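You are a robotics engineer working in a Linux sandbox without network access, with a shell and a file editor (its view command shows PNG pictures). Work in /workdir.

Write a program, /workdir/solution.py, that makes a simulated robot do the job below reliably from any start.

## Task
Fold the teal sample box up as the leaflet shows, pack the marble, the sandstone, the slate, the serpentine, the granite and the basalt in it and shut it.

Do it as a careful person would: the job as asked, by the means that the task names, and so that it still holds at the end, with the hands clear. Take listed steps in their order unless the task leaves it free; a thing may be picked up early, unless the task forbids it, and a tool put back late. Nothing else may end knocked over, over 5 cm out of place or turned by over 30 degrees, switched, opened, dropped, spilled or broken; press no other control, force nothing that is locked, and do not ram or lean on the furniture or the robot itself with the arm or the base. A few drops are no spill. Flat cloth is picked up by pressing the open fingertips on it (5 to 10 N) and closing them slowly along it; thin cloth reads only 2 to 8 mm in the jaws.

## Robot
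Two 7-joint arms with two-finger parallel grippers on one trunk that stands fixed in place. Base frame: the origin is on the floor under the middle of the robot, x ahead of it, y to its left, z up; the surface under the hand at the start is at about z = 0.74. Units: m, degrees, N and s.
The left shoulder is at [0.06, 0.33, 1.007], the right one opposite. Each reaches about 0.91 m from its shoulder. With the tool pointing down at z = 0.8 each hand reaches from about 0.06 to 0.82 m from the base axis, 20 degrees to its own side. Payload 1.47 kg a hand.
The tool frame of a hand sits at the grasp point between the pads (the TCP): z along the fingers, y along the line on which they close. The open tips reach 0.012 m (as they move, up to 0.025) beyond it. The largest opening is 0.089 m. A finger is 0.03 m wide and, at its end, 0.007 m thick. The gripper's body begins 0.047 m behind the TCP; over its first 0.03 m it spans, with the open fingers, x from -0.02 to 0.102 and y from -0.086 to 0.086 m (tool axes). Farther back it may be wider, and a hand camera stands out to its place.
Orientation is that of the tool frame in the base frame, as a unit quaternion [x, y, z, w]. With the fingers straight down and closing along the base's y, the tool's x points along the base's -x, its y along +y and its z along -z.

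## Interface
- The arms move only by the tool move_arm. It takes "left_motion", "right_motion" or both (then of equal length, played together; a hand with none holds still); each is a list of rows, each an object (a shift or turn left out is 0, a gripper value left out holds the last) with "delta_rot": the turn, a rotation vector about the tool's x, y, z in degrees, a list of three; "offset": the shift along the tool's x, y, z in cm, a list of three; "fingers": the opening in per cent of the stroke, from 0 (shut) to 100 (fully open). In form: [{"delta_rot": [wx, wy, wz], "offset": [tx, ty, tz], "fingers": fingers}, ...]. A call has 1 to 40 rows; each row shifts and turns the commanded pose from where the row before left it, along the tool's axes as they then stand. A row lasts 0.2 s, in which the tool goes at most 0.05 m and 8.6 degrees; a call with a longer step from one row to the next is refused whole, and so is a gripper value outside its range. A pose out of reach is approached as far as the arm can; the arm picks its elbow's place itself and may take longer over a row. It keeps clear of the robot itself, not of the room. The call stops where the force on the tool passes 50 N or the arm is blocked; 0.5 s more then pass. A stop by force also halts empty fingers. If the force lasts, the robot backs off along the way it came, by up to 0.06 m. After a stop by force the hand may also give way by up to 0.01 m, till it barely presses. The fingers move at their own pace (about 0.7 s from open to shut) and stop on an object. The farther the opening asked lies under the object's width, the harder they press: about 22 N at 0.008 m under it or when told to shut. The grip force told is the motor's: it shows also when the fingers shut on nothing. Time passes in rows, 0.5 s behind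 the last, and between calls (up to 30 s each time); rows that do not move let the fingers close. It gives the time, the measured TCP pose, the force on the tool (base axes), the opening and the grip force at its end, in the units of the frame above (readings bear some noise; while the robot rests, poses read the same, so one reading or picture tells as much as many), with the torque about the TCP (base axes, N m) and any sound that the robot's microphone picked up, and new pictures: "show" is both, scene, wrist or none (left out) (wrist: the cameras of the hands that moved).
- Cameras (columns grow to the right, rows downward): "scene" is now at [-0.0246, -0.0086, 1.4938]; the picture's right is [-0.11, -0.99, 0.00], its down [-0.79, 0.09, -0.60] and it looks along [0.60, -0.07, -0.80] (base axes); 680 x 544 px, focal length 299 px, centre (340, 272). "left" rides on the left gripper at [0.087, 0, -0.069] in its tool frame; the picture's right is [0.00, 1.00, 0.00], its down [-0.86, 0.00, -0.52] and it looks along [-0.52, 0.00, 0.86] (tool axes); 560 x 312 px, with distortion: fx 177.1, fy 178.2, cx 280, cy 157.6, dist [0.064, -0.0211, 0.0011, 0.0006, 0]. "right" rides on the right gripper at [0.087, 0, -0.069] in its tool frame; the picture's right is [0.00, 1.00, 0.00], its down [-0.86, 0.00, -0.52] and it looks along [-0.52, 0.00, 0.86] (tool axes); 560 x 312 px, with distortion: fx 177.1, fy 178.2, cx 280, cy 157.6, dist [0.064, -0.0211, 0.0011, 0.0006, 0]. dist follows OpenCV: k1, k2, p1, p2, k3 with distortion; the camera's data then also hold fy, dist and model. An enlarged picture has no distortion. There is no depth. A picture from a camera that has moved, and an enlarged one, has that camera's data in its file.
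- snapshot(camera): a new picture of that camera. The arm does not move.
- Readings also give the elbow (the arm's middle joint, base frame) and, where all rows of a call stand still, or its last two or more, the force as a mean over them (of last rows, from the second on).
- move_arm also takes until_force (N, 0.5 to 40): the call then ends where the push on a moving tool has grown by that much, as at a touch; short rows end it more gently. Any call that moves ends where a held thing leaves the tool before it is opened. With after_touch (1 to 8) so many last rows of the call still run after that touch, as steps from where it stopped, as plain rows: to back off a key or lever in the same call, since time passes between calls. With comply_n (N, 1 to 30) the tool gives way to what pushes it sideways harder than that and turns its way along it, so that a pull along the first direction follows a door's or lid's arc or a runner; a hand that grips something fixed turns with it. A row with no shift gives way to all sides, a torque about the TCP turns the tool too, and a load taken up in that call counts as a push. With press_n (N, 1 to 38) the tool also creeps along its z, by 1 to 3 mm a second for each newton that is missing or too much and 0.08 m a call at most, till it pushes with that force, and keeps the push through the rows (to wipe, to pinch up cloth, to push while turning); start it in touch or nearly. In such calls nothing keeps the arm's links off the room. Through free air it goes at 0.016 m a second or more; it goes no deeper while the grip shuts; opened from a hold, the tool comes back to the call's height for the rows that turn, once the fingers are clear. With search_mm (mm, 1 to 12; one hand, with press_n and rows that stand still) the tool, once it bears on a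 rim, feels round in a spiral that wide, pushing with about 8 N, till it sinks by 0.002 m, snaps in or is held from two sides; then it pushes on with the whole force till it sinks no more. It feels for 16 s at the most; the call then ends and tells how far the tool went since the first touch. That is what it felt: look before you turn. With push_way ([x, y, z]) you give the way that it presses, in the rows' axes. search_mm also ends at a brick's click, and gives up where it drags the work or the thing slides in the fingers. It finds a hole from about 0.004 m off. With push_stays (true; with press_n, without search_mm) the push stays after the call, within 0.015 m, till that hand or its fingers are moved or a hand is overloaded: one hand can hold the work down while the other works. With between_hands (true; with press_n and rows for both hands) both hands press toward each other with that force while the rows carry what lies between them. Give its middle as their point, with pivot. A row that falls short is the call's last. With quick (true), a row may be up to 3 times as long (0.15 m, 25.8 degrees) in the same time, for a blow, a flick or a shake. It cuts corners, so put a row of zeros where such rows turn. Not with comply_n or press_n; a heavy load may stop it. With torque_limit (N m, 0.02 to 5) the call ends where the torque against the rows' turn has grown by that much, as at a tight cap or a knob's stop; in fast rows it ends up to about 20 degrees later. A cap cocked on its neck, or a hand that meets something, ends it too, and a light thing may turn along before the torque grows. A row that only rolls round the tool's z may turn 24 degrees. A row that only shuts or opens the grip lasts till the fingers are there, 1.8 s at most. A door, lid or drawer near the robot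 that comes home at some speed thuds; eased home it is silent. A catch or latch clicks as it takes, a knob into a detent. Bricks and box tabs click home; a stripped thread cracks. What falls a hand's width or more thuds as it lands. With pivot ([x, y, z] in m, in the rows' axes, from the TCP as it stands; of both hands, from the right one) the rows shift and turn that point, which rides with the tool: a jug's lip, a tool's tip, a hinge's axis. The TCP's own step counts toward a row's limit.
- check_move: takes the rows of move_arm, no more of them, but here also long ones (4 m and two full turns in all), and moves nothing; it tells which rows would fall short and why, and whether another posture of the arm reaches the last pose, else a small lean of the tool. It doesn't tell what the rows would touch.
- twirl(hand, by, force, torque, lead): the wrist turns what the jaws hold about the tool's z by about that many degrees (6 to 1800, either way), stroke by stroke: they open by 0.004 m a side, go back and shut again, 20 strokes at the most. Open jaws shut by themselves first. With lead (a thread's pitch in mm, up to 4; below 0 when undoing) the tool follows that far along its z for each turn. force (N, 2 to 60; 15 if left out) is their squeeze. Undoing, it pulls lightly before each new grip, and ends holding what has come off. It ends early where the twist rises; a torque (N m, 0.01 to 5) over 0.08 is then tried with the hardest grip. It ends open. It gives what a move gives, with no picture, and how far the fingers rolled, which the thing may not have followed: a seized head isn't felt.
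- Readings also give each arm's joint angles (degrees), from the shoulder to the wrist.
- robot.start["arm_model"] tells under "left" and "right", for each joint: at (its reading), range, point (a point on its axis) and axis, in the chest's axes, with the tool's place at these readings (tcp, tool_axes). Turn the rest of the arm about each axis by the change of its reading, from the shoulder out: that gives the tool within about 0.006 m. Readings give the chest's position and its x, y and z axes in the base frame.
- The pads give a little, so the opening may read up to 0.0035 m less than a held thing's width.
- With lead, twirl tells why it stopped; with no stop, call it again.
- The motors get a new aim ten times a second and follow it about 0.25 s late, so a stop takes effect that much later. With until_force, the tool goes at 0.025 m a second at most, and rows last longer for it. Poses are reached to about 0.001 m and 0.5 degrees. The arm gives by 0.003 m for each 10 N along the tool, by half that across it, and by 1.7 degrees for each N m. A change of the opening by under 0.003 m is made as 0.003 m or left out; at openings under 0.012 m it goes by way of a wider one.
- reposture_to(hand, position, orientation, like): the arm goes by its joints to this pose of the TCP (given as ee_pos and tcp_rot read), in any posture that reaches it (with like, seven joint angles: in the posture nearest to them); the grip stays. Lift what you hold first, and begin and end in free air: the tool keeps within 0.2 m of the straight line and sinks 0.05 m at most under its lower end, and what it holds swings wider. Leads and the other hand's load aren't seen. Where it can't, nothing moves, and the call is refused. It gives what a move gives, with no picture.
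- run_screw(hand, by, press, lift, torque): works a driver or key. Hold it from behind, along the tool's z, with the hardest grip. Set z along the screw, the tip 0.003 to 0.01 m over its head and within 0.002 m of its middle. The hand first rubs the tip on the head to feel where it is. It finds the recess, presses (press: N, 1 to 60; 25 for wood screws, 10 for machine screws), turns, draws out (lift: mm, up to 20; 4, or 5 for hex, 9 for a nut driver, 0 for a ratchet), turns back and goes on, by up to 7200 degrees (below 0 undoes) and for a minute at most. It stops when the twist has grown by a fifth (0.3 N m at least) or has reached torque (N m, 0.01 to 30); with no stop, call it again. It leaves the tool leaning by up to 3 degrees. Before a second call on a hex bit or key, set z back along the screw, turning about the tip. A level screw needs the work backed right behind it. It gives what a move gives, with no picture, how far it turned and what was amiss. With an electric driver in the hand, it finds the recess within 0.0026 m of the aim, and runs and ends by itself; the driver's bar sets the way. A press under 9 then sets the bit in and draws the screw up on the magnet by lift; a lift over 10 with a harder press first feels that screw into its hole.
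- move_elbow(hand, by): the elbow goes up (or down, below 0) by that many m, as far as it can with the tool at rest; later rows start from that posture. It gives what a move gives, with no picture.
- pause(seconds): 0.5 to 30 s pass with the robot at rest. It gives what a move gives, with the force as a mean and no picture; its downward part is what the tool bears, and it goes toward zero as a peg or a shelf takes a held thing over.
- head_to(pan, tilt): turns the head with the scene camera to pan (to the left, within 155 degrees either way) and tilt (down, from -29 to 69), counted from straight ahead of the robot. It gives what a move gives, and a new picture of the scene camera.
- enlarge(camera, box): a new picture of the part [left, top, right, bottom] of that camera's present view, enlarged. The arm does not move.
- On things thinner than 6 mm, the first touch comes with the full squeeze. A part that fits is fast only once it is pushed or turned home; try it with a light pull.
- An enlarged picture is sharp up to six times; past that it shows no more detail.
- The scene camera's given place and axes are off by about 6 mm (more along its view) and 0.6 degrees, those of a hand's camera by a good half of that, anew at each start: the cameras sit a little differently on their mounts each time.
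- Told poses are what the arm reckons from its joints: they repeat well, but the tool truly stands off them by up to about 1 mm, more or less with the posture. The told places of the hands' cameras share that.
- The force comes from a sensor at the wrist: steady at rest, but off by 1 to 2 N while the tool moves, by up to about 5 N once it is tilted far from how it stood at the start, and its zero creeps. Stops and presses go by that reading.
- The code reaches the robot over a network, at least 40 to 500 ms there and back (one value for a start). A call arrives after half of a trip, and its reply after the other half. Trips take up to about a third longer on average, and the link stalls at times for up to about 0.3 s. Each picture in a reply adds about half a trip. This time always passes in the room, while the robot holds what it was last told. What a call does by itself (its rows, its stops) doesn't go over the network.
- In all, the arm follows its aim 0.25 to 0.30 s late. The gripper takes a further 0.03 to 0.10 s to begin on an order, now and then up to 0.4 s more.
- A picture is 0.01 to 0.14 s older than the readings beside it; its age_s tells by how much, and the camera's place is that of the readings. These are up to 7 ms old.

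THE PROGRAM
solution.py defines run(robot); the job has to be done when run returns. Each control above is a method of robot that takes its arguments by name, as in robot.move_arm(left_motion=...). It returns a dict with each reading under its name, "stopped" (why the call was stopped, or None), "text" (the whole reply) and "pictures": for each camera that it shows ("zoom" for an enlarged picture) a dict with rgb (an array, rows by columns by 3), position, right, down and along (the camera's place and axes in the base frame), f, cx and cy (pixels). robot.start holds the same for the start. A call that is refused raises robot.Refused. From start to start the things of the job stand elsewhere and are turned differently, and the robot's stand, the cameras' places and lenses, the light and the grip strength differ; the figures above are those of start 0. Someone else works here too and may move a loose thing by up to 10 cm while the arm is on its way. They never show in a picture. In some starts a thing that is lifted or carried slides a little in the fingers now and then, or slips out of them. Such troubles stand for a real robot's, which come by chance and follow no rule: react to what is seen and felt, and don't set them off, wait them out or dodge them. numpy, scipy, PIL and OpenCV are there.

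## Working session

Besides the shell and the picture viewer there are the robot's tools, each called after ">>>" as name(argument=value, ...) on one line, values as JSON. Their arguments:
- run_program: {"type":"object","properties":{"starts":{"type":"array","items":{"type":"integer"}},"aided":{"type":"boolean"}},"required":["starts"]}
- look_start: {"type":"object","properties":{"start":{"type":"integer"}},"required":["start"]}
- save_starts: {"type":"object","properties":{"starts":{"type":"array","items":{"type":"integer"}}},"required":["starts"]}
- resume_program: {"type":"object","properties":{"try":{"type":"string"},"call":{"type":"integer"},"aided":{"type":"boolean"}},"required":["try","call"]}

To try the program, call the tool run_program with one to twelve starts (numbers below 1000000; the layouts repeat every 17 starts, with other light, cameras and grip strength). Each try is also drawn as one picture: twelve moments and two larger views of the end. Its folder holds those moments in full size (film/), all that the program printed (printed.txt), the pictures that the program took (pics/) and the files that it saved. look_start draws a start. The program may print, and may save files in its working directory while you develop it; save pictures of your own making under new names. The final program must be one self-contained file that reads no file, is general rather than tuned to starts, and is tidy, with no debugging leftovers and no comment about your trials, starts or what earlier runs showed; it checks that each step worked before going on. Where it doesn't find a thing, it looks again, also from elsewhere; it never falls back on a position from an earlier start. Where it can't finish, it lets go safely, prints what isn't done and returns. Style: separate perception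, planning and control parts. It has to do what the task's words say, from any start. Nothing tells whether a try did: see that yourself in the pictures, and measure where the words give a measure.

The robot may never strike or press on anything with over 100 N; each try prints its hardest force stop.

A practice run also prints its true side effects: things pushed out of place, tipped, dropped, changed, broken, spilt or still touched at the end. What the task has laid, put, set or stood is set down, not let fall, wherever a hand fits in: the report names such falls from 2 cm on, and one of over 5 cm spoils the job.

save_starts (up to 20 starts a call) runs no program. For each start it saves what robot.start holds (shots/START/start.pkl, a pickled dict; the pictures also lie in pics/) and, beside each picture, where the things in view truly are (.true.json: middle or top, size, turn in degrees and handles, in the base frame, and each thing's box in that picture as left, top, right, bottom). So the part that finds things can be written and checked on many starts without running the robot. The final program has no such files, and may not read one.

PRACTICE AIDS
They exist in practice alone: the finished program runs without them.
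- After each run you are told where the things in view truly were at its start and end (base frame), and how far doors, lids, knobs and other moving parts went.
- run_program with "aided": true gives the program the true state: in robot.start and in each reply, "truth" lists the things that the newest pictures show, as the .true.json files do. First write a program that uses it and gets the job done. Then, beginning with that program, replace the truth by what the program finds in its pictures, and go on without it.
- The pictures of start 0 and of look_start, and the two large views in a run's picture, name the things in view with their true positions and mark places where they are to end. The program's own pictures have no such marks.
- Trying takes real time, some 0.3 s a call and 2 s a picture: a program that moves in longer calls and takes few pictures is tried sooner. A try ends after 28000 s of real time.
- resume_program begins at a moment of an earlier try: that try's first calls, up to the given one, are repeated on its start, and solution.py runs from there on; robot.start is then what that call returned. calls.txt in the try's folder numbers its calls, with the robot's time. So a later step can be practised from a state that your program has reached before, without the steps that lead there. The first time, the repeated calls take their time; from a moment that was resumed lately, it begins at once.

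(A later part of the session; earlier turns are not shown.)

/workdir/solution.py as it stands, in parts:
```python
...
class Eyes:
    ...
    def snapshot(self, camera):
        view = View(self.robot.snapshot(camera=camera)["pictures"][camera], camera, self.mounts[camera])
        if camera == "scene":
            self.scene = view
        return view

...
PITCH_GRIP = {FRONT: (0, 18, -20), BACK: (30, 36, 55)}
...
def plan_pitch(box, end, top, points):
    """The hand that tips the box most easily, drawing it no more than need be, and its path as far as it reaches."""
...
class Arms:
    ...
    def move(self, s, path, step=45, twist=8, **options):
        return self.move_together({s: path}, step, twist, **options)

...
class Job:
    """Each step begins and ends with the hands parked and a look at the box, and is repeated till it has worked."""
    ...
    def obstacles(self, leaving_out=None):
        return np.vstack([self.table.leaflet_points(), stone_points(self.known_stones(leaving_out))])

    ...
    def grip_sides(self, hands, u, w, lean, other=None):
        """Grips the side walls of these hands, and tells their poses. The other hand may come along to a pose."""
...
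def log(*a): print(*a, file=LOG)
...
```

```bash
cd /workdir; cat src/e_control.py; cat src/a_geometry.py
```

```text
# ======================================================================================================================
# Control
# ======================================================================================================================


class Arms:
    """Moves the hands through poses, and remembers the way that they came so that they can back out along it."""

    POSTURE = [5, -25, -10, 130, -5, 70, -15]

    def __init__(self, robot):
        self.robot = robot
        self.reading = robot.start
        self.aim = {s: self.pose(s)._replace(opening=None) for s in HAND}
        self.parked = set()
        self.trail = []
        self.clicks = 0

    def pose(self, s):
        return Pose(np.array(self.reading[HAND[s] + "_ee_pos"]) * 1000,
                    Rotation.from_quat(self.reading[HAND[s] + "_tcp_rot"]).as_matrix(), self.gap(s))

    def gap(self, s):
        return self.reading[HAND[s] + "_finger_gap"] * 1000

    def force(self, s):
        return np.array(self.reading[HAND[s] + "_contact_force"])

    def tip(self, s, frame, x=0):
        pose = self.pose(s)
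        return frame.local(pose.place + pose.axes @ (x, 0, tip_depth(pose.opening)))

    def resync(self, s):
        self.aim[s] = self.pose(s)._replace(opening=self.aim[s].opening)

    def call(self, control, **arguments):
        try:
            self.reading = getattr(self.robot, control)(**arguments)
        except self.robot.Refused as refusal:
            raise Trouble(f"the robot refused: {refusal}") from None
        self.clicks += sum(line.count("click") for line in self.reading["text"].splitlines() if "heard" in line)

    def wait(self, seconds):
        self.call("pause", seconds=seconds)

    def legs(self, paths, step, twist):
        """Cuts the hands' paths into common legs of at most one row each."""
        legs, now = [], {s: self.aim[s] for s in paths}
        for goals in (dict(zip(paths, poses)) for poses in zip(*paths.values())):
            count = max(1, *(int(np.ceil(max(np.linalg.norm(goal.place - now[s].place) / step,
                                             angle_between(now[s].axes, goal.axes) / twist) - 1e-6))
                             for s, goal in goals.items()))
            legs += [{s: between(now[s], goal, k / count) for s, goal in goals.items()} for k in range(1, count + 1)]
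            now = goals
        return legs

    def rows(self, s, poses):
        rows = []
        for last, pose in zip([self.aim[s]] + poses, poses):
            rows.append({"offset": ((pose.place - last.place) @ last.axes / 10).tolist(),
                         "delta_rot": Rotation.from_matrix(last.axes.T @ pose.axes).as_rotvec(degrees=True).tolist()})
            if pose.opening != last.opening:
                rows[-1]["fingers"] = float(np.clip(pose.opening / FULL_GAP * 100, 0, 100))
        return rows

    def play(self, legs, **options):
        """Plays legs in one call. Tells how many of them ran, why it stopped, and by how many mm a pose fell short."""
        before = {s: self.aim[s]._replace(opening=self.rest_opening(s)) for s in legs[0]}
        motions = {HAND[s] + "_motion": self.rows(s, [leg[s] for leg in legs]) for s in before}
        self.call("move_arm", **motions, **options)
        stopped = self.reading["stopped"] or ""
        missed = re.findall(r"row (\d+):[^)]*short by ([\d.]+) m", self.reading["text"])
        ended_at = re.findall(r"row (\d+)", stopped)[:1] + [row for row, _ in missed]
        done = min([len(legs), *map(int, ended_at)])
        self.trail += ([before] + legs)[:done]
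        self.aim.update(legs[done - 1])
        if stopped or missed or "press_n" in options:
            for s in before:
                self.resync(s)
        return done, stopped, max((1000 * float(lack) + 0.1 for _, lack in missed), default=0)

    def move_together(self, paths, step=45, twist=8, holding=False, slack=8, **options):
        """Plays the hands' paths, of equal length, together. Tells whether a touch that was asked for ended them."""
        self.parked -= set(paths)
        legs, hitches = self.legs(paths, step, twist), 0
        while legs:
            done, stopped, short = self.play(legs[:40], **options)
            if "as was asked" in stopped:
                return True
            lost = "held thing left" in stopped
            if lost and holding:
                self.trail = []
            if stopped and (holding or not lost):
                for s in paths:
                    self.aim[s] = self.aim[s]._replace(opening=None)
                raise Trouble(stopped)
            hitches += bool(stopped or short)
            if short > slack or hitches > 12:
                raise Trouble("a pose lies out of reach")
            rest = legs[done - bool(stopped):]
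            legs = self.legs({s: [leg[s] for leg in rest] for s in paths}, step, twist)
        return False

    def move(self, s, path, step=45, twist=8, **options):
        return self.move_together({s: path}, step, twist, **options)

    def press(self, s, newtons, way, path, **options):
        """Follows the path while pushing that way (base axes)."""
        self.move(s, path, press_n=newtons, push_way=(way @ self.pose(s).axes).tolist(), **options)

    def bear(self, s, newtons, way, rows=8):
        """Pushes that way on the spot, and keeps the push till the hand moves again."""
        self.press(s, newtons, way, [self.aim[s]] * rows, push_stays=True)

    def open(self, s, gap):
        self.move(s, [self.aim[s]._replace(opening=gap)] * 3)

    def rise(self, s, level):
        """Straight up till the fingertips are at that level; ends any push."""
        self.resync(s)
        self.move(s, [lifted(self.aim[s], level)])
        self.resync(s)

    def approach(self, poses, level):
        """Brings the hands over these poses, not lower than the level, and down to them."""
        self.move_together({s: [lifted(pose, level), pose] for s, pose in poses.items()})

    def descend(self, paths):
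        """Goes slowly where nothing should be in the way, and no farther if something is."""
        if self.move_together(paths, 5, until_force=10):
            raise Trouble("the fingers came down on something")

    def pinch(self, paths, widest):
        """Plays paths that end with the fingers shut on card."""
        self.move_together(paths, 4)
        if any(self.gap(s) > 5 for s in paths):
            self.wait(1.5)
        if not all(1.2 < self.gap(s) < widest for s in paths):
            raise Trouble("the card is not in the fingers")

    def back_out(self):
        """Goes back the way that the hands came, which also undoes their grips."""
        trail, self.trail = self.trail[::-1], []
        for _, legs in itertools.groupby(trail, key=sorted):
            legs = list(legs)
            with suppress(Trouble):
                self.move_together({s: [leg[s] for leg in legs] for s in legs[0]}, slack=np.inf)

    def park(self, level):
        """Lifts the hands to the level and takes them out of the scene camera's view of the work."""
        for s in set(HAND) - self.parked:
            with suppress(Trouble):
                self.move(s, [lifted(self.aim[s], level)._replace(opening=self.rest_opening(s))], slack=np.inf)
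        for s in set(HAND) - self.parked:
            with suppress(Trouble):
                self.move(s, [lifted(park_pose(s), level)], slack=np.inf)
            self.reposture(s)
        self.trail = []

    def rest_opening(self, s):
        return self.gap(s) if self.aim[s].opening is None else self.aim[s].opening

    def reposture(self, s):
        pose = park_pose(s)
        self.call("reposture_to", hand=HAND[s], position=(pose.place / 1000).tolist(),
                  orientation=Rotation.from_matrix(pose.axes).as_quat().tolist(), like=self.POSTURE)
        self.aim[s] = pose._replace(opening=self.aim[s].opening)
        self.parked.add(s)

"""Fold the teal sample box as the leaflet shows, pack the six stones in it and shut it.

Parts: geometry, perception, planning, control and the job itself. Lengths are in mm and angles in degrees.
The box frame has u toward the lid, v to the left and w up from the table.
"""
import itertools
import re
from collections import namedtuple
from contextlib import suppress

import cv2
import numpy as np
from scipy.optimize import linear_sum_assignment
from scipy.spatial import KDTree
from scipy.spatial.transform import Rotation

# ======================================================================================================================
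# Geometry
# ======================================================================================================================

LEFT, RIGHT = 1, -1
FRONT, BACK = -1, 1
HAND = {LEFT: "left", RIGHT: "right"}
END = {FRONT: "front", BACK: "back"}
UP = np.array([0.0, 0.0, 1.0])
TABLE_Z = 740.0

CARD, TABS = 3.0, 2
SIDE_HINGE, WALL_HINGE, WING_HINGE = 111.5, 66.5, 107.0
EAR_HINGE = {FRONT: -64.0, BACK: 63.2}
WALL, LID, SIDE_EDGE = 51.0, 123.0, 162.7

STONES = ("marble", "sandstone", "slate", "serpentine", "granite", "basalt")
STONE_SIZE, ON_SIDE = np.array([55.0, 40.0, 20.0]), np.array([55.0, 20.0, 40.0])
LABEL_SIZE, LABEL_OFFSET = (51.0, 13.5), 10.5

Panel = namedtuple("Panel", "parent hinge outward outline")


class Trouble(Exception):
    """A step cannot be finished."""


def sin(angle):
    return np.sin(np.radians(angle))


def cos(angle):
    return np.cos(np.radians(angle))


def unit(vector):
    vector = np.asarray(vector, float)
    return vector / np.linalg.norm(vector, axis=-1, keepdims=True)


def turn(axis, angle):
    """The rotation matrix for an angle about an axis."""
    return cv2.Rodrigues(np.radians(angle) * np.asarray(axis, float))[0]


def angle_between(first, second):
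    return np.degrees(np.arccos(np.clip((np.trace(first.T @ second) - 1) / 2, -1, 1)))


def wrap(angle, period=360.0):
    return (angle + period / 2) % period - period / 2


def blank_panels():
    """The panels of the flat blank, each after the one that it hangs on."""

    def both_halves(half):
        return np.array(half + [(u, -v) for u, v in reversed(half)], float)

    panels = {
        "floor": Panel(None, (0, 0), (1, 0), both_halves([(-66.5, 111.5), (66.5, 111.5)])),
        "front wall": Panel("floor", (-66.5, 0), (-1, 0), both_halves([(-117.5, 113), (-66.5, 113)])),
        "wall top": Panel("front wall", (-117.5, 0), (-1, 0), both_halves([(-124.5, 109.1), (-117.5, 109.1)])),
        "inner wall": Panel("wall top", (-124.5, 0), (-1, 0), both_halves(
            [(-173.5, 45), (-176.5, 46.5), (-176.5, 78.5), (-173.5, 80), (-173.5, 106.1), (-124.5, 109)])),
        "back wall": Panel("floor", (66.5, 0), (1, 0), both_halves([(66.5, 111.6), (117.5, 111.6)])),
        "lid": Panel("back wall", (117.5, 0), (1, 0), both_halves([(117.5, 107.7), (240.5, 107.7)])),
        "tuck flap": Panel("lid", (240.5, 0), (1, 0), both_halves([(240.5, 102.2), (283.1, 90.5)])),
    }
    ear = np.array([(0, 115.3), (0, 160.8), (38.5, 160.8), (58.7, 151), (58.7, 115.3)])
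    side = np.array([(EAR_HINGE[FRONT], SIDE_HINGE), (EAR_HINGE[FRONT], SIDE_EDGE), (EAR_HINGE[BACK], SIDE_EDGE),
                     (EAR_HINGE[BACK], SIDE_HINGE)])
    wing = np.array([(123.9, 107), (124.8, 113), (128.8, 120.5), (137.6, 130.2), (152.3, 140.5), (170.5, 150.1),
                     (217.3, 150.1), (234.1, 107)])
    for s, hand in HAND.items():
        panels[hand + " side"] = Panel("floor", (0, s * SIDE_HINGE), (0, s), side * (1, s))
        for e, end in END.items():
            hinge = (EAR_HINGE[e], 0)
            panels[f"{hand} {end} ear"] = Panel(hand + " side", hinge, (e, 0), ear * (e, s) + hinge)
        panels[hand + " wing"] = Panel("lid", (0, s * WING_HINGE), (0, s), wing * (1, s))
    return panels


PANELS = blank_panels()
FLAPS = ("tuck flap", "left wing", "right wing")


class Frame:
    """A place on the table, turned about the vertical."""

    def __init__(self, origin, yaw):
        self.origin = np.array(origin, float)
        self.yaw = float(yaw)
        self.axes = turn(UP, yaw)

    def point(self, *local):
        return self.origin + self.axes @ local

    def local(self, point):
        return (point - self.origin) @ self.axes


class Box(Frame):
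    """Where the box stands and how far each of its panels is folded up."""

    def __init__(self, origin, yaw, folds=None):
        super().__init__(origin, yaw)
        self.folds = dict.fromkeys(PANELS, 0.0) | (folds or {})

    def but(self, origin=None, yaw=None, folds=None):
        return Box(self.origin if origin is None else origin, self.yaw if yaw is None else yaw,
                   self.folds | (folds or {}))

    def gape(self):
        """The angle by which the lid stands open."""
        return 180 - self.folds["back wall"] - self.folds["lid"]

    def placements(self):
        """For each panel, the rotation and shift that take its points from the flat blank to the base frame."""
        placed = {None: (self.axes, self.origin)}
        for name, panel in PANELS.items():
            axes, shift = placed[panel.parent]
            fold = turn((panel.outward[1], -panel.outward[0], 0), self.folds[name])
            hinge = np.array([*panel.hinge, CARD / 2])
            placed[name] = (axes @ fold, shift + axes @ (hinge - fold @ hinge))
        return (np.array([placed[name][0] for name in PANELS]), np.array([placed[name][1] for name in PANELS]))

    def corners(self, names=PANELS):
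        """The corners of these panels, in the base frame."""
        return np.vstack([np.column_stack([panel.outline, np.full(len(panel.outline), CARD / 2)]) @ axes.T + shift
                          for (name, panel), axes, shift in zip(PANELS.items(), *self.placements()) if name in names])


class Stone(Frame):
    """A block by the middle of its foot; its size is along its own x, y and z."""

    def __init__(self, origin, yaw, size=STONE_SIZE):
        super().__init__(origin, yaw)
        self.size = np.array(size, float)

    def but(self, origin, yaw):
        return Stone(origin, yaw, self.size)

    def seen_from(self, frame):
        return self.but(frame.local(self.origin), self.yaw - frame.yaw)

    def put_in(self, frame):
        return self.but(frame.point(*self.origin), self.yaw + frame.yaw)
```

```bash
cd /workdir; cat dev/lg.sh; ls runs/070_start1042 | head -40; grep -n "" runs/070_start1042/log.txt | sed -n 1,400p | cut -c1-260 | grep -n -i -A60 "front wall" | head -150
```

```text
#!/bin/bash
# lg.sh run [from [to]] : digest, or the full log between two call numbers
f=/workdir/runs/$1/log.txt
if [ -z "$2" ]; then grep "LOOK\|==\|STONES\|CHECK\|##\|STOP" $f | grep -v "as was asked\|setting the .* aside\|held thing left" | sed -e 's/ tilt0//' -e 's/ | .* ##/ ##/' | cut -c1-190
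else awk -v a=$2 -v b=${3:-9999} '{n=substr($1,2)+0; if(n>=a&&n<=b)print}' $f | grep -v " park \|paus" | sed 's/ move / /' | cut -c1-200; fi
calls.txt
film
film.png
log.txt
look104.pkl
look123.pkl
look137.pkl
look151.pkl
look162.pkl
look176.pkl
look27.pkl
look56.pkl
look85.pkl
pics
printed.txt
solution.py
state106.pkl
state125.pkl
state29.pkl
state58.pkl
state87.pkl
87:87:[125] == folding the front wall (167s)
88-88:[126] move approach | l12 [ -0.5 115.7  70.3] F[0.4 0.2 0.5] g43.6
89-89:[128] move grip_sides | l11 [  0.2 116.3  18.4] F[0.2 0.5 0.4] g43.6
90-90:[129] move grip_sides | l4 [  0.2 111.4  18.7] F[0.5 0.2 0.3] g2.8
91-91:[130] move pitch | l23 [-44.  111.1  67.6] F[ 0.8 -0.3  2.6] g3.2
92-92:[131] paus wait
93-93:[132] move pitch | l23 [  0.6 111.4  21.7] F[-0.9  0.3  3.6] g3.2
94-94:[133] move let_go | l3 [ -0.9 111.9  18.6] F[0.3 0.3 0.2] g18.0
95-95:[134] move park | l2 [ -1.2 112.5  99.9] F[ 0.   0.3 -0.4] g18.0
96-96:[135] move park | l11 [-170.9  521.5  236. ] F[0.5 0.1 0.5] g0.0
97-97:[137] LOOK (580.0,-31.8,740.0,5.3) sup0.95 fw=3 ls=86 lfe=92 lbe=-16 rs=84 rfe=91 rbe=-13
98-98:[139] STONES marb[620.4 372.2] sand[ 681.8 -272. ] slat[ 516.1 -278. ] serp[709.2 227.7] gran[559.4 188.1] basa[ 547.8 -366.5]
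99-99:[140] move approach | l12 [  0.2 115.9  70.7] F[0.6 0.1 0.3] g44.4
100-100:[142] move grip_sides | l11 [  0.1 115.9  18.3] F[0.4 0.4 0.1] g44.4
101-101:[143] move grip_sides | l4 [ -0.3 111.9  18.6] F[ 0.5 -0.   0.4] g2.8
102-102:[144] move pitch | l13 [-49.1 112.1  68.3] F[-0.6 -0.1  1.7] g3.2
103-103:[145] paus wait
104-104:[146] move pitch | l13 [  0.7 111.1  21.3] F[-0.7  0.7  4.5] g2.8
105-105:[147] move let_go | l3 [  0.4 111.1  20.7] F[ 0.5 -0.   0.3] g18.0
106-106:[148] move park | l2 [ -0.7 112.9  98. ] F[ 0.6  0.4 -0.3] g18.0
107-107:[149] move park | l11 [-171.7  520.   235.2] F[ 0.5 -0.   0.3] g0.0
108-108:[151] LOOK (580.9,-31.9,740.0,5.4) sup0.95 fw=5 ls=86 lfe=91 lbe=-16 rs=84 rfe=91 rbe=-12
109-109:[153] STONES marb[620.4 372.2] sand[ 681.8 -272. ] slat[ 516.1 -278. ] serp[709.2 227.7] gran[559.4 188.1] basa[ 547.8 -366.5]
110-110:[154] move approach | l12 [ -0.5 115.2  69.9] F[0.5 0.4 0. ] g43.6
111-111:[156] move grip_sides | l11 [ -0.5 115.7  18.2] F[0.5 0.2 0.1] g43.6
112-112:[157] move grip_sides | l4 [ -0.6 111.5  18.4] F[0.4 0.3 0.2] g2.8
113-113:[158] move pitch | l25 [-39.1 111.9  64.9] F[0.5 0.4 0.5] g0.0 STOP stopped in row 21 (left hand): the held thing left the tool; the commanded pose is now the measured one
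114-114:[159] move park | l1 [-39.8 112.   99.7] F[0.8 0.1 0.4] g0.0
115-115:[160] move park | l10 [-173.6  519.6  235.2] F[ 0.9 -0.1  0. ] g0.0
116-116:[162] LOOK (551.6,-37.3,740.0,8.5) sup0.95 fw=4 ls=86 lfe=91 lbe=-16 rs=84 rfe=91 rbe=-12
117-117:[164] STONES marb[620.4 372.2] sand[ 681.8 -272. ] slat[ 516.1 -278. ] serp[709.2 227.7] gran[559.4 188.1] basa[ 547.8 -366.5]
118-118:[165] move approach | l12 [ -0.3 116.5  71.3] F[0.7 0.1 0.1] g44.0
119-119:[167] move grip_sides | l11 [  0.1 116.5  19.5] F[ 0.6 -0.1  0.2] g44.0
120-120:[168] move grip_sides | l4 [  0.3 111.7  19.6] F[0.4 0.  1.6] g2.8
121-121:[169] move pitch | l27 [-57.8 110.8  73.2] F[0.3 0.7 4.1] g3.2
122-122:[170] paus wait
123-123:[171] move pitch | l27 [  1.  111.2  22.2] F[-1.1  0.7  4.3] g2.8
124-124:[172] move let_go | l3 [  0.5 111.3  21.3] F[0.6 0.2 0.1] g18.0
125-125:[173] move park | l2 [ -0.3 111.6 100.8] F[0.7 0.2 0.2] g18.0
126-126:[174] move park | l11 [-115.5  530.2  236.4] F[0.8 0.3 0.5] g0.0
127-127:[176] LOOK (551.1,-37.6,740.0,8.4) sup0.95 fw=8 ls=86 lfe=91 lbe=-16 rs=84 rfe=91 rbe=-12
128-128:[178] STONES marb[620.4 372.2] sand[ 681.8 -272. ] slat[ 516.1 -278. ] serp[709.2 227.7] gran[559.4 188.1] basa[ 547.8 -366.5]
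```

```bash
cd /workdir; for r in 064_start1008 069_start1025 056_start5; do echo $r; grep -A12 "== folding the front wall" runs/$r/log.txt | cut -c1-200; done; cat runs/070_start1042/printed.txt | cut -c1-250 | head -30; ls runs/070_start1042/film runs/070_start1042/pics | head -60
```

```text
064_start1008
[167] == folding the front wall (281s)
[168] move approach | l12 [  0.2 115.5  71.6] F[-0.  -0.1  0.4] g44.1
[170] move grip_sides | l11 [ -0.5 115.7  18.6] F[-0.1  0.   0.1] g44.1
[171] move grip_sides | l4 [ -0.8 111.3  19. ] F[ 0.2 -0.3  0.1] g2.8
[172] move pitch | l23 [-43.3 111.4  68.3] F[ 1.  -1.   2.5] g2.8
[173] paus wait
[174] move pitch | l23 [  0.7 111.   20.9] F[-0.8  0.5  2.9] g2.8
[175] move let_go | l3 [ -0.4 111.6  18.5] F[-0.  -0.2  0.1] g17.8
[176] move park | l2 [ -0.3 111.4  99.3] F[-0.1 -0.2  0. ] g17.8
[177] move park | l11 [-176.2  521.4  235.9] F[ 0.1 -0.1 -0.1] g0.0
[179] LOOK (586.6,-32.6,740.0,5.5) sup0.96 fw=24 ls=88 lfe=91 lbe=-18 rs=85 rfe=91 rbe=-14
[181] STONES marb[623.  371.7] sand[ 683.8 -272.8] slat[ 518.  -278.5] serp[711.5 226.7] gran[562.1 187.3] basa[ 549.3 -366.8]
[181] == locking the front wall (304s)
069_start1025
[148] == folding the front wall (223s)
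[149] move approach | l13 [ -0.3 115.7  69.4] F[ 0.3 -0.  -0.3] g44.5
[151] move grip_sides | l11 [ -0.6 115.6  18.6] F[0.3 0.1 0.1] g44.5
[152] move grip_sides | l4 [ -0.1 110.7  19. ] F[-0.4  0.3  2.6] g2.7
[153] move pitch | l23 [-43.5 111.2  67.8] F[0.8 0.1 2. ] g2.7
[154] paus wait
[155] move pitch | l23 [  0.1 111.4  19.6] F[-0.4  0.6  1.3] g2.7
[156] move let_go | l3 [ -0.8 111.8  18.4] F[0.4 0.5 0.1] g18.0
[157] move park | l2 [ -1.  112.   99.5] F[-0.1  0.3 -0.6] g18.0
[158] move park | l12 [-132.   580.3  235.6] F[ 0.5  0.5 -0.2] g0.0
[160] LOOK (554.1,-92.4,739.8,6.2) sup0.91 fw=26 ls=90 lfe=92 lbe=-25 rs=84 rfe=91 rbe=-14
[162] STONES marb[621.2 372.5] sand[ 682.8 -271.8] slat[ 517.2 -277.7] serp[709.8 227.7] gran[560.3 188.1] basa[ 548.4 -366. ]
[162] == locking the front wall (246s)
056_start5
[115] == folding the front wall (144s)
[116] move approach | l12 [  0.8 115.8  71.5] F[-1.  -0.2  0.2] g44.1
[118] move grip_sides | l11 [ -0.3 116.2  18.6] F[-1.2 -0.  -0.1] g44.1
[119] move grip_sides | l4 [  0.4 111.4  19.2] F[-1.2  0.5  2.4] g2.9
[120] move pitch | l23 [-43.5 111.8  67.5] F[0.9 2.3 2.9] g2.9
[121] paus wait
[122] move pitch | l23 [  0.7 110.7  21.1] F[-2.8  1.1  4.6] g2.9
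[123] move let_go | l3 [  0.5 110.7  20.5] F[-1.1  0.3 -0.1] g18.0
[124] move park | l2 [ -0.5 111.5 100.6] F[-0.7  0.1  0.4] g18.0
[125] move park | l11 [-180.   518.3  235.3] F[-0.3  0.7 -0.1] g0.0
[127] LOOK (582.0,-34.0,740.7,4.4) sup0.94 err[0. 0.] -0.6 tilt0 fw=24 ls=85 lfe=91 rs=83 rfe=92 rbe=-12
[129] STONES marb[-0.  -0.3]0 sand[-0.  -0.3]1 slat[ 0.3 -1. ]-0 serp[ 0.7 -0.7]-0 gran[-0.   0.3]-1 basa[-0.4 -1.4]0
[129] == locking the front wall (164s)
While folding the front wall: stopped in row 21 (left hand): the held thing left the tool; the commanded pose is now the measured one
Not done: folding the front wall (4 tries failed). Not packed: marble, sandstone, slate, serpentine, granite, basalt. The box is not shut.
runs/070_start1042/film:
00_0s.png
01_15s.png
02_44s.png
03_58s.png
04_85s.png
05_107s.png
06_137s.png
07_161s.png
08_205s.png
09_250s.png
10_313s.png
11_363s.png

runs/070_start1042/pics:
000_left.json
000_left.png
000_right.json
000_right.png
000_scene.json
000_scene.png
004_scene.json
004_scene.png
005_zoom.json
005_zoom.png
007_left.json
007_left.png
010_left.json
010_left.png
012_left.json
012_left.png
018_right.json
018_right.png
021_right.json
021_right.png
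023_right.json
023_right.png
031_zoom.json
031_zoom.png
032_scene.json
032_scene.png
033_zoom.json
033_zoom.png
034_zoom.json
034_zoom.png
035_zoom.json
035_zoom.png
037_zoom.json
037_zoom.png
071_zoom.json
071_zoom.png
072_zoom.json
072_zoom.png
073_zoom.json
073_zoom.png
076_zoom.json
076_zoom.png
108_zoom.json
108_zoom.png
109_zoom.json
```

View /workdir/runs/070_start1042/film.png

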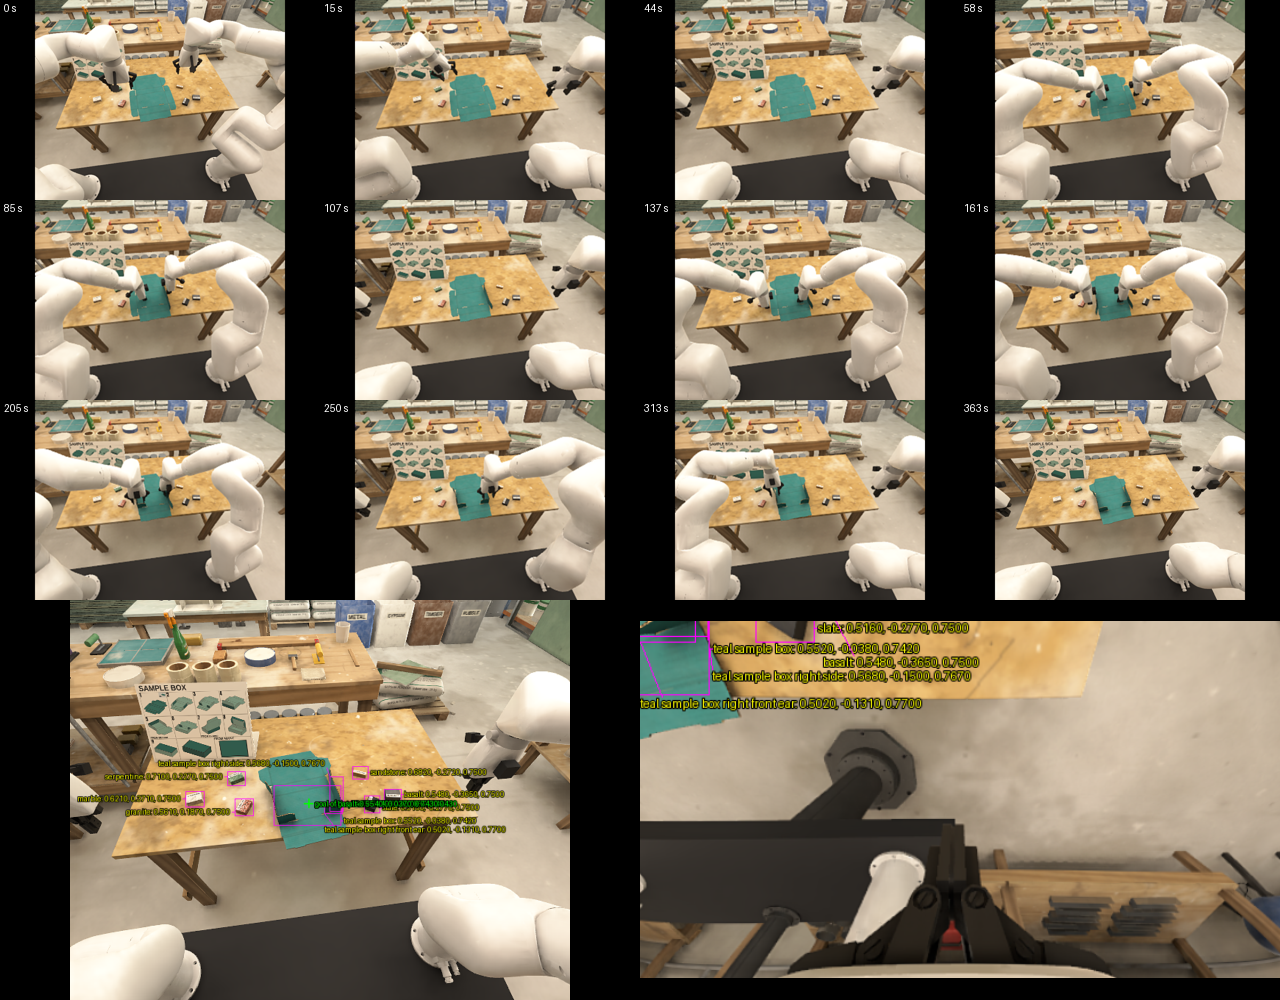

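```bash
cd /workdir; sed -n 126,134p runs/070_start1042/calls.txt | cut -c1-400; cat dev/wrap.py; cat build.py; grep -A14 "== folding the front wall" runs/064_start1004/log.txt | cut -c1-200
```

```text
126 259.6 s move_arm
127 259.6 s enlarge
128 262.4 s move_arm
129 264.3 s move_arm
130 269.5 s move_arm
131 270.5 s pause
132 275.7 s move_arm
133 277.1 s move_arm
134 278.1 s move_arm


# ---------------------------------------------------------------- dev wrapper
import pickle, base64, zlib, time, traceback
np.set_printoptions(precision=1, suppress=True, linewidth=220)
RESUME = None
STOP_AFTER = None
LOG = open("log.txt", "w", buffering=1)
def log(*a): print(*a, file=LOG)
class Spy:
    def __init__(s, r): s.r = r; s.n = 0; s.start = r.start; s.Refused = r.Refused; s.truth = {}; s.job = None
    def __getattr__(s, name):
        def f(**kw):
            out = getattr(s.r, name)(**kw); s.n += 1
            if out.get("truth"):
                t = out["truth"]; t = t.get("things", t) if isinstance(t, dict) else t
                s.truth = {x["name"].replace("teal sample box ", "").replace("lid wing", "wing").replace("lid flap", "tuck flap"): x for x in t}
            if "left_ee_pos" in out and s.job.box is not None and name != "reposture_to":
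                b = s.job.box; line = f"[{s.n}] {name[:4]} {traceback.extract_stack()[-1].name if 0 else [f.name for f in traceback.extract_stack() if f.name not in ('f','call','move','move_together','play','pinch','descend','press','<lambda>','ach')][-1]}"
                for h in ("left", "right"):
                    if h + "_motion" in kw:
                        R = Rotation.from_quat(out[h + "_tcp_rot"]).as_matrix(); g = out[h + "_finger_gap"] * 1000
                        line += f" | {h[0]}{len(kw[h+'_motion'])} {b.local(np.array(out[h+'_ee_pos'])*1000+R[:,2]*tip_depth(g))} F{np.array(out[h+'_contact_force'])@b.axes} g{g:.1f}"
                if out["stopped"]: line += " STOP " + out["stopped"][:110]
                for l in out["text"].splitlines():
                    if "out of reach" in l or "heard" in l: line += " ## " + l[:200]
                log(line)
            return out
        return f
def compare(job, spy):
    b, T = job.box, spy.truth; o = f"[{spy.n}] LOOK ({b.origin[0]:.1f},{b.origin[1]:.1f},{b.origin[2]:.1f},{b.yaw:.1f}) sup{np.mean(support(b, job.eyes.last_look)):.2f}"
    t = T.get("teal sample box")
    if t: o += f" err{b.origin[:2]-np.array(t['centre'][:2])*1000} {wrap(b.yaw-t['yaw']-90,180):.1f} tilt{t['tilt']}"
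    for k, v in b.folds.items():
        tr = T.get(k, {}).get("now")
        if abs(v) > 2 or abs(tr or 0) > 2:
            o += f" {''.join(w[0] for w in k.split()) if ' ' in k else k}={v:.0f}" + (f"/{tr:.0f}" if tr is not None and abs(tr - v) > 1.5 else "")
    return o
class Stop(Exception): pass
def run(robot):
    spy = Spy(robot); job = spy.job = Job(spy); look, achieve, check, find = job.look, job.achieve, job.eyes.check_stone, job.eyes.find_stones
    skipping = [RESUME is not None]; t0 = time.time()
    def look2(guesses, moved):
        try: look(guesses, moved)
        finally: pickle.dump((job.eyes.mounts, [(g.origin, g.yaw, g.folds) for g in guesses], moved, spy.truth), open(f"look{spy.n}.pkl", "wb"))
        log(compare(job, spy))
    def err(name, st):
        t = spy.truth.get(name); return f"{name[:4]}" + (f"{st.origin[:2]-np.array(t['centre'][:2])*1000}{wrap(st.yaw-t['yaw'],180):.0f}" if t else f"{st.origin[:2]}")
    def check2(s, guess, *a):
        st = check(s, guess, *a); name = job.goal.split()[2]
        log(f"[{spy.n}] check", st and err(name, st), st and job.box.local(st.origin)); return st
    def find2(*a):
        f = find(*a); log(f"[{spy.n}] STONES", " ".join(err(n, s) for n, s in f.items())); return f
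    def ach(goal, *a, **k):
        if skipping[0] and goal != RESUME[0]: return
        skipping[0] = False
        log(f"[{spy.n}] == {goal} ({time.time()-t0:.0f}s)")
        e = job.eyes
        pickle.dump((spy.n, goal, dict(box=(job.box.origin, job.box.yaw, job.box.folds), table=job.table.__dict__ | {"cells": None}, loose={n: (s.origin, s.yaw, s.size) for n, s in job.loose.items()},
                    packed={n: (s.origin, s.yaw, s.size) for n, s in job.packed.items()}, locked=job.arms.clicks, mounts=e.mounts, white=e.white)), open(f"state{spy.n}.pkl", "wb"))
        achieve(goal, *a, **k)
        if goal == STOP_AFTER: raise Stop
    lid = job.eyes.look_at_lid
    def lid2(s, box):
        pickle.dump((job.eyes.mounts, [(box.origin, box.yaw, box.folds)], {}, spy.truth), open(f"lid{spy.n+1}.pkl", "wb"))
        b = lid(s, box); log(f"[{spy.n}] CHECK lid", *(f"{k}={box.folds[k]:.1f}>{b.folds[k]:.1f}/{spy.truth.get(k, {}).get('now')}" for k in ("back wall", "lid", "tuck flap")), b.origin - box.origin); return b
    job.eyes.look_at_lid = lid2
    note = job.note
    def note2(name, st): note(name, st); log(f"[{spy.n}] CHECK noted", err(name, st), st.size, job.box.local(st.origin), round(wrap(st.yaw - job.box.yaw, 180)), name in job.packed, [spy.truth.get(name, {}).get(k) for k in ("centre", "tilt")])
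    job.note = note2
    job.look, job.achieve, job.eyes.check_stone, job.eyes.find_stones = look2, ach, check2, find2
    if RESUME:
        def survey():
            st = pickle.loads(zlib.decompress(base64.b64decode(RESUME[1])))
            job.box = Box(*st["box"]); job.table = TableMap.__new__(TableMap); job.table.__dict__.update(st["table"])
            job.table.cells = np.indices(TableMap.SHAPE).transpose(1, 2, 0) * TableMap.CELL + TableMap.CORNER
            job.loose = {n: Stone(*s) for n, s in st["loose"].items()}; job.arms.clicks = 2 * bool(st["locked"])
            job.packed = {n: Stone(*s) if len(s) == 3 else Stone((*s, 3), 90) for n, s in st["packed"].items()}
            job.eyes.mounts, job.eyes.white = st["mounts"], st["white"]; job.eyes.snapshot("scene")
            for s in HAND: job.arms.reposture(s)
            job.look([job.box], {})
        job.survey = survey
    try: job.do(); print("DONE", compare(job, spy))
    except Trouble as trouble: job.give_up(trouble)
    except Stop: print("stopped", compare(job, spy))
"""build.py final | dev [run state-number] [stop=goal]"""
import sys,glob,pickle,zlib,base64
s="".join(open(f).read() for f in sorted(glob.glob('/workdir/src/*.py')))
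if sys.argv[1]=='dev':
    w=open('/workdir/dev/wrap.py').read(); a=[x for x in sys.argv[2:] if not x.startswith('stop=')]
    for x in sys.argv[2:]:
        if x.startswith('stop='): w=w.replace("STOP_AFTER = None","STOP_AFTER = %r"%x[5:])
    if a:
        n,goal,st=pickle.load(open(f'/workdir/runs/{a[0]}/state{a[1]}.pkl','rb')); print(n,goal)
        w=w.replace("RESUME = None","RESUME = (%r,%r)"%(goal,base64.b64encode(zlib.compress(pickle.dumps(st))).decode()))
    s+=w
open('/workdir/solution.py','w').write(s); compile(s,'solution.py','exec')
[142] == folding the front wall (230s)
[143] move approach | r14 [  -0.2 -115.3   71.1] F[0.6 0.2 1.3] g44.5
[145] move grip_sides | r11 [   0.2 -115.8   18.2] F[ 0.4 -0.2  0.5] g44.5
[146] move grip_sides | r4 [  -0.  -111.    18.3] F[ 0.4 -0.2  0.5] g2.7
[147] move pitch | r23 [ -42.8 -111.2   67. ] F[ 0.3 -0.3 -0.3] g0.0
[148] paus wait
[149] move pitch | r23 [ -42.7 -110.9   67.3] F[ 0.3 -0.3 -0.2] g0.0 STOP stopped in row 1 (right hand): the held thing left the tool; the commanded pose is now the measured one
[150] move park | r1 [ -42.8 -111.4   99.2] F[ 0.1 -0.5 -0.4] g0.0
[151] move park | r13 [  19.5 -655.   235.9] F[0.4 0.  0.6] g0.0
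[153] LOOK (497.1,179.6,739.3,-21.5) sup0.95 fw=16 wt=2 ls=84 lfe=93 lbe=-10 rs=83 rfe=91 rbe=-17
[155] STONES marb[730.3 339.5] sand[ 411.  -112.7] slat[ 501.6 -122.3] serp[466.9 378.7] gran[627.5 449.9] basa[ 624.1 -232.4]
[156] move approach | r14 [  -0.6 -115.9   69.7] F[ 0.1 -0.1  0.2] g43.5
[158] move grip_sides | r11 [   0.3 -116.4   18.2] F[ 0.4 -0.   0.6] g43.5
[159] move grip_sides | r4 [  -0.  -111.2   18.5] F[-0.2 -0.3  2.7] g2.7
[160] move pitch | r13 [ -47.7 -111.2   70. ] F[0.4 0.4 1.7] g2.7
```

```bash
cd /workdir; python3 build.py dev 070_start1042 125 "stop=folding the front wall"; cat > dev/x_pitch.py <<'EOF'

def pitch_x(self, end, top, seconds):
    s, path = plan_pitch(self.box, end, top, self.obstacles())
    self.grip_sides([s], *PITCH_GRIP[end])
    spy = self.arms.robot
    for k in range(1, len(path), 2):
        self.arms.move(s, path[k-1:k+1], 20, 5, holding=True)
        r = self.arms.reading
        spy.snapshot(camera="scene"); spy.snapshot(camera="left")
        T = spy.truth
        log("   k", k, "tilt", T["teal sample box"]["tilt"], T["teal sample box"]["centre"], "fw", T.get("front wall", {}).get("now"), "ls", T.get("left side", {}).get("now"), "grip", r["left_gripper_force"], "tq", r["left_ft_torque"])
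    raise Stop
Job.pitch = pitch_x
EOF
cat dev/x_pitch.py >> solution.py
```

```text
125 folding the front wall
```

>>> resume_program(try="070_start1042", call=125, aided=true)

```text
start 1042: the program ran to its end; ended at 276 s after 26 calls; force stops 0; side effects: samplebox left side is still touched; picture: runs/071_start1042/film.png
truly, at the start (base frame, m): teal sample box middle [0.577, -0.031, 0.741], turned -85.0 degrees; marble middle [0.621, 0.371, 0.75], turned 104.0 degrees; teal sample box inside top [0.579, -0.031, 0.743], turned -85.0 degrees; sandstone middle [0.682, -0.272, 0.75], turned -116.0 degrees; slate middle [0.516, -0.277, 0.75], turned 147.0 degrees; serpentine middle [0.71, 0.227, 0.75], turned 115.0 degrees; granite middle [0.561, 0.187, 0.75], turned 156.0 degrees; basalt middle [0.548, -0.365, 0.75], turned -101.0 degrees; teal sample box right side middle [0.589, -0.167, 0.741], turned to 0.0 degrees (shut 90.0, open 0.0); teal sample box right front ear middle [0.497, -0.175, 0.741], turned to -0.0 degrees (shut 90.0, open 0.0); teal sample box left front ear middle [0.473, 0.098, 0.741], turned to -0.0 degrees (shut 90.0, open 0.0); teal sample box right back ear middle [0.68, -0.159, 0.741], turned to 0.0 degrees (shut 90.0, open 0.0); teal sample box left side middle [0.565, 0.106, 0.741], turned to 0.0 degrees (shut 90.0, open 0.0); teal sample box wall top middle [0.456, -0.041, 0.741], turned to -0.0 degrees (shut 90.0, open 0.0); teal sample box front wall middle [0.485, -0.039, 0.741], turned to -0.0 degrees (shut 90.0, open 0.0); teal sample box inner wall middle [0.428, -0.044, 0.741], turned to -0.0 degrees (shut 90.0, open 0.0)
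truly, at the end (base frame, m): teal sample box middle [0.551, -0.035, 0.795], turned -84.0 degrees; marble middle [0.621, 0.371, 0.75], turned 104.0 degrees; teal sample box inside top [0.551, -0.035, 0.798], turned -84.0 degrees; sandstone middle [0.682, -0.272, 0.75], turned -116.0 degrees; slate middle [0.516, -0.277, 0.75], turned 147.0 degrees; serpentine middle [0.71, 0.227, 0.75], turned 115.0 degrees; granite middle [0.561, 0.187, 0.75], turned 156.0 degrees; basalt middle [0.548, -0.365, 0.75], turned -101.0 degrees; teal sample box left side middle [0.522, 0.075, 0.814], turned to 89.5 degrees (shut 90.0, open 0.0); teal sample box left front ear middle [0.479, 0.041, 0.772], turned to 91.3 degrees (shut 90.0, open 0.0); teal sample box left back ear middle [0.587, 0.09, 0.875], turned to -16.4 degrees (shut 90.0, open 0.0); teal sample box front wall middle [0.477, -0.043, 0.746], turned to 33.1 degrees (shut 90.0, open 0.0); teal sample box back wall middle [0.619, -0.027, 0.857], turned to -1.2 degrees (shut 90.0, open 0.0); teal sample box wall top middle [0.448, -0.046, 0.742], turned to 5.2 degrees (shut 90.0, open 0.0); teal sample box inner wall middle [0.42, -0.049, 0.741], turned to 3.7 degrees (shut 90.0, open 0.0); teal sample box left lid wing middle [0.673, 0.105, 0.916], turned to 0.1 degrees (shut 90.0, open 0.0)
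truly, parts that move: teal sample box right side turns from 90 (shut) to 0 (open) degrees: 0 at the start, 0 to 146.8 on the way, 84.6 at the end; teal sample box right front ear turns from 90 (shut) to 0 (open) degrees: -0 at the start, -27.9 to 161.9 on the way, 92 at the end; teal sample box left front ear turns from 90 (shut) to 0 (open) degrees: -0 at the start, -37.2 to 162.2 on the way, 91.3 at the end; teal sample box right back ear turns from 90 (shut) to 0 (open) degrees: 0 at the start, -27.9 to 0.1 on the way, -12.3 at the end; teal sample box left side turns from 90 (shut) to 0 (open) degrees: 0 at the start, 0 to 149 on the way, 89.5 at the end; teal sample box wall top turns from 90 (shut) to 0 (open) degrees: -0 at the start, -0 to 5.2 on the way, 5.2 at the end; teal sample box front wall turns from 90 (shut) to 0 (open) degrees: -0 at the start, -0 to 33.1 on the way, 33.1 at the end; teal sample box inner wall turns from 90 (shut) to 0 (open) degrees: -0 at the start, -0 to 3.7 on the way, 3.7 at the end
stopped [26] LOOK (580.0,-31.7,740.0,5.5) sup0.96 err[29.   3.3] -0.5 tilt42 fw=1/33 wt=-1/5 iw=-1/4 ls=86/90 lfe=92 lbe=-16 rs=84 rfe=92 rbe=-13
```

```bash
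cd /workdir; cut -c1-220 runs/071_start1042/log.txt; ls runs/071_start1042/pics | tail -8
```

```text
[4] LOOK (580.0,-31.7,740.0,5.5) sup0.96 err[-1.   0.3] 0.5 tilt0 ls=86 lfe=92 lbe=-16 rs=84 rfe=92 rbe=-13
[4] == folding the front wall (2s)
[5] move approach | l12 [ -0.8 116.2  69.5] F[0.3 0.3 0.1] g43.6
[7] move grip_sides | l11 [ -0.6 116.2  18.7] F[0.3 0.2 0.4] g43.6
[8] move grip_sides | l4 [  0.1 111.2  19. ] F[0.4 0.5 2.7] g2.8
[9] move pitch_x | l3 [ -1.8 111.6  25.2] F[0.  0.3 0.8] g2.8
   k 1 tilt 5 [0.581, -0.032, 0.748] fw 3.7 ls 89.9 grip 16.9 tq [-0.09, 0.15, -0.03]
[12] move pitch_x | l4 [ -6.3 110.9  37.1] F[ 1.1 -0.   2.6] g2.8
   k 3 tilt 14 [0.579, -0.032, 0.76] fw 10.6 ls 89.8 grip 16.8 tq [-0.05, 0.42, -0.04]
[15] move pitch_x | l4 [-13.6 110.9  47. ] F[ 0.4 -0.2  2. ] g3.2
   k 5 tilt 20 [0.574, -0.033, 0.771] fw 13.1 ls 89.7 grip 17.7 tq [-0.14, 0.4, 0.05]
[18] move pitch_x | l4 [-21.8 110.7  56. ] F[1.  0.1 2.2] g2.8
   k 7 tilt 26 [0.567, -0.034, 0.781] fw 15.2 ls 90.0 grip 16.3 tq [-0.08, 0.38, -0.03]
[21] move pitch_x | l4 [-31.9 111.2  61.9] F[1.4 0.2 2.3] g2.8
   k 9 tilt 33 [0.559, -0.034, 0.789] fw 23.1 ls 89.9 grip 17.1 tq [-0.09, 0.34, -0.02]
[24] move pitch_x | l4 [-42.9 111.4  67. ] F[ 1.  -0.1  2.6] g3.2
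   k 11 tilt 42 [0.551, -0.035, 0.795] fw 33.1 ls 89.5 grip 17.5 tq [-0.09, 0.38, 0.03]
179_scene.json
179_scene.png
180_left.json
180_left.png
182_scene.json
182_scene.png
183_left.json
183_left.png
```

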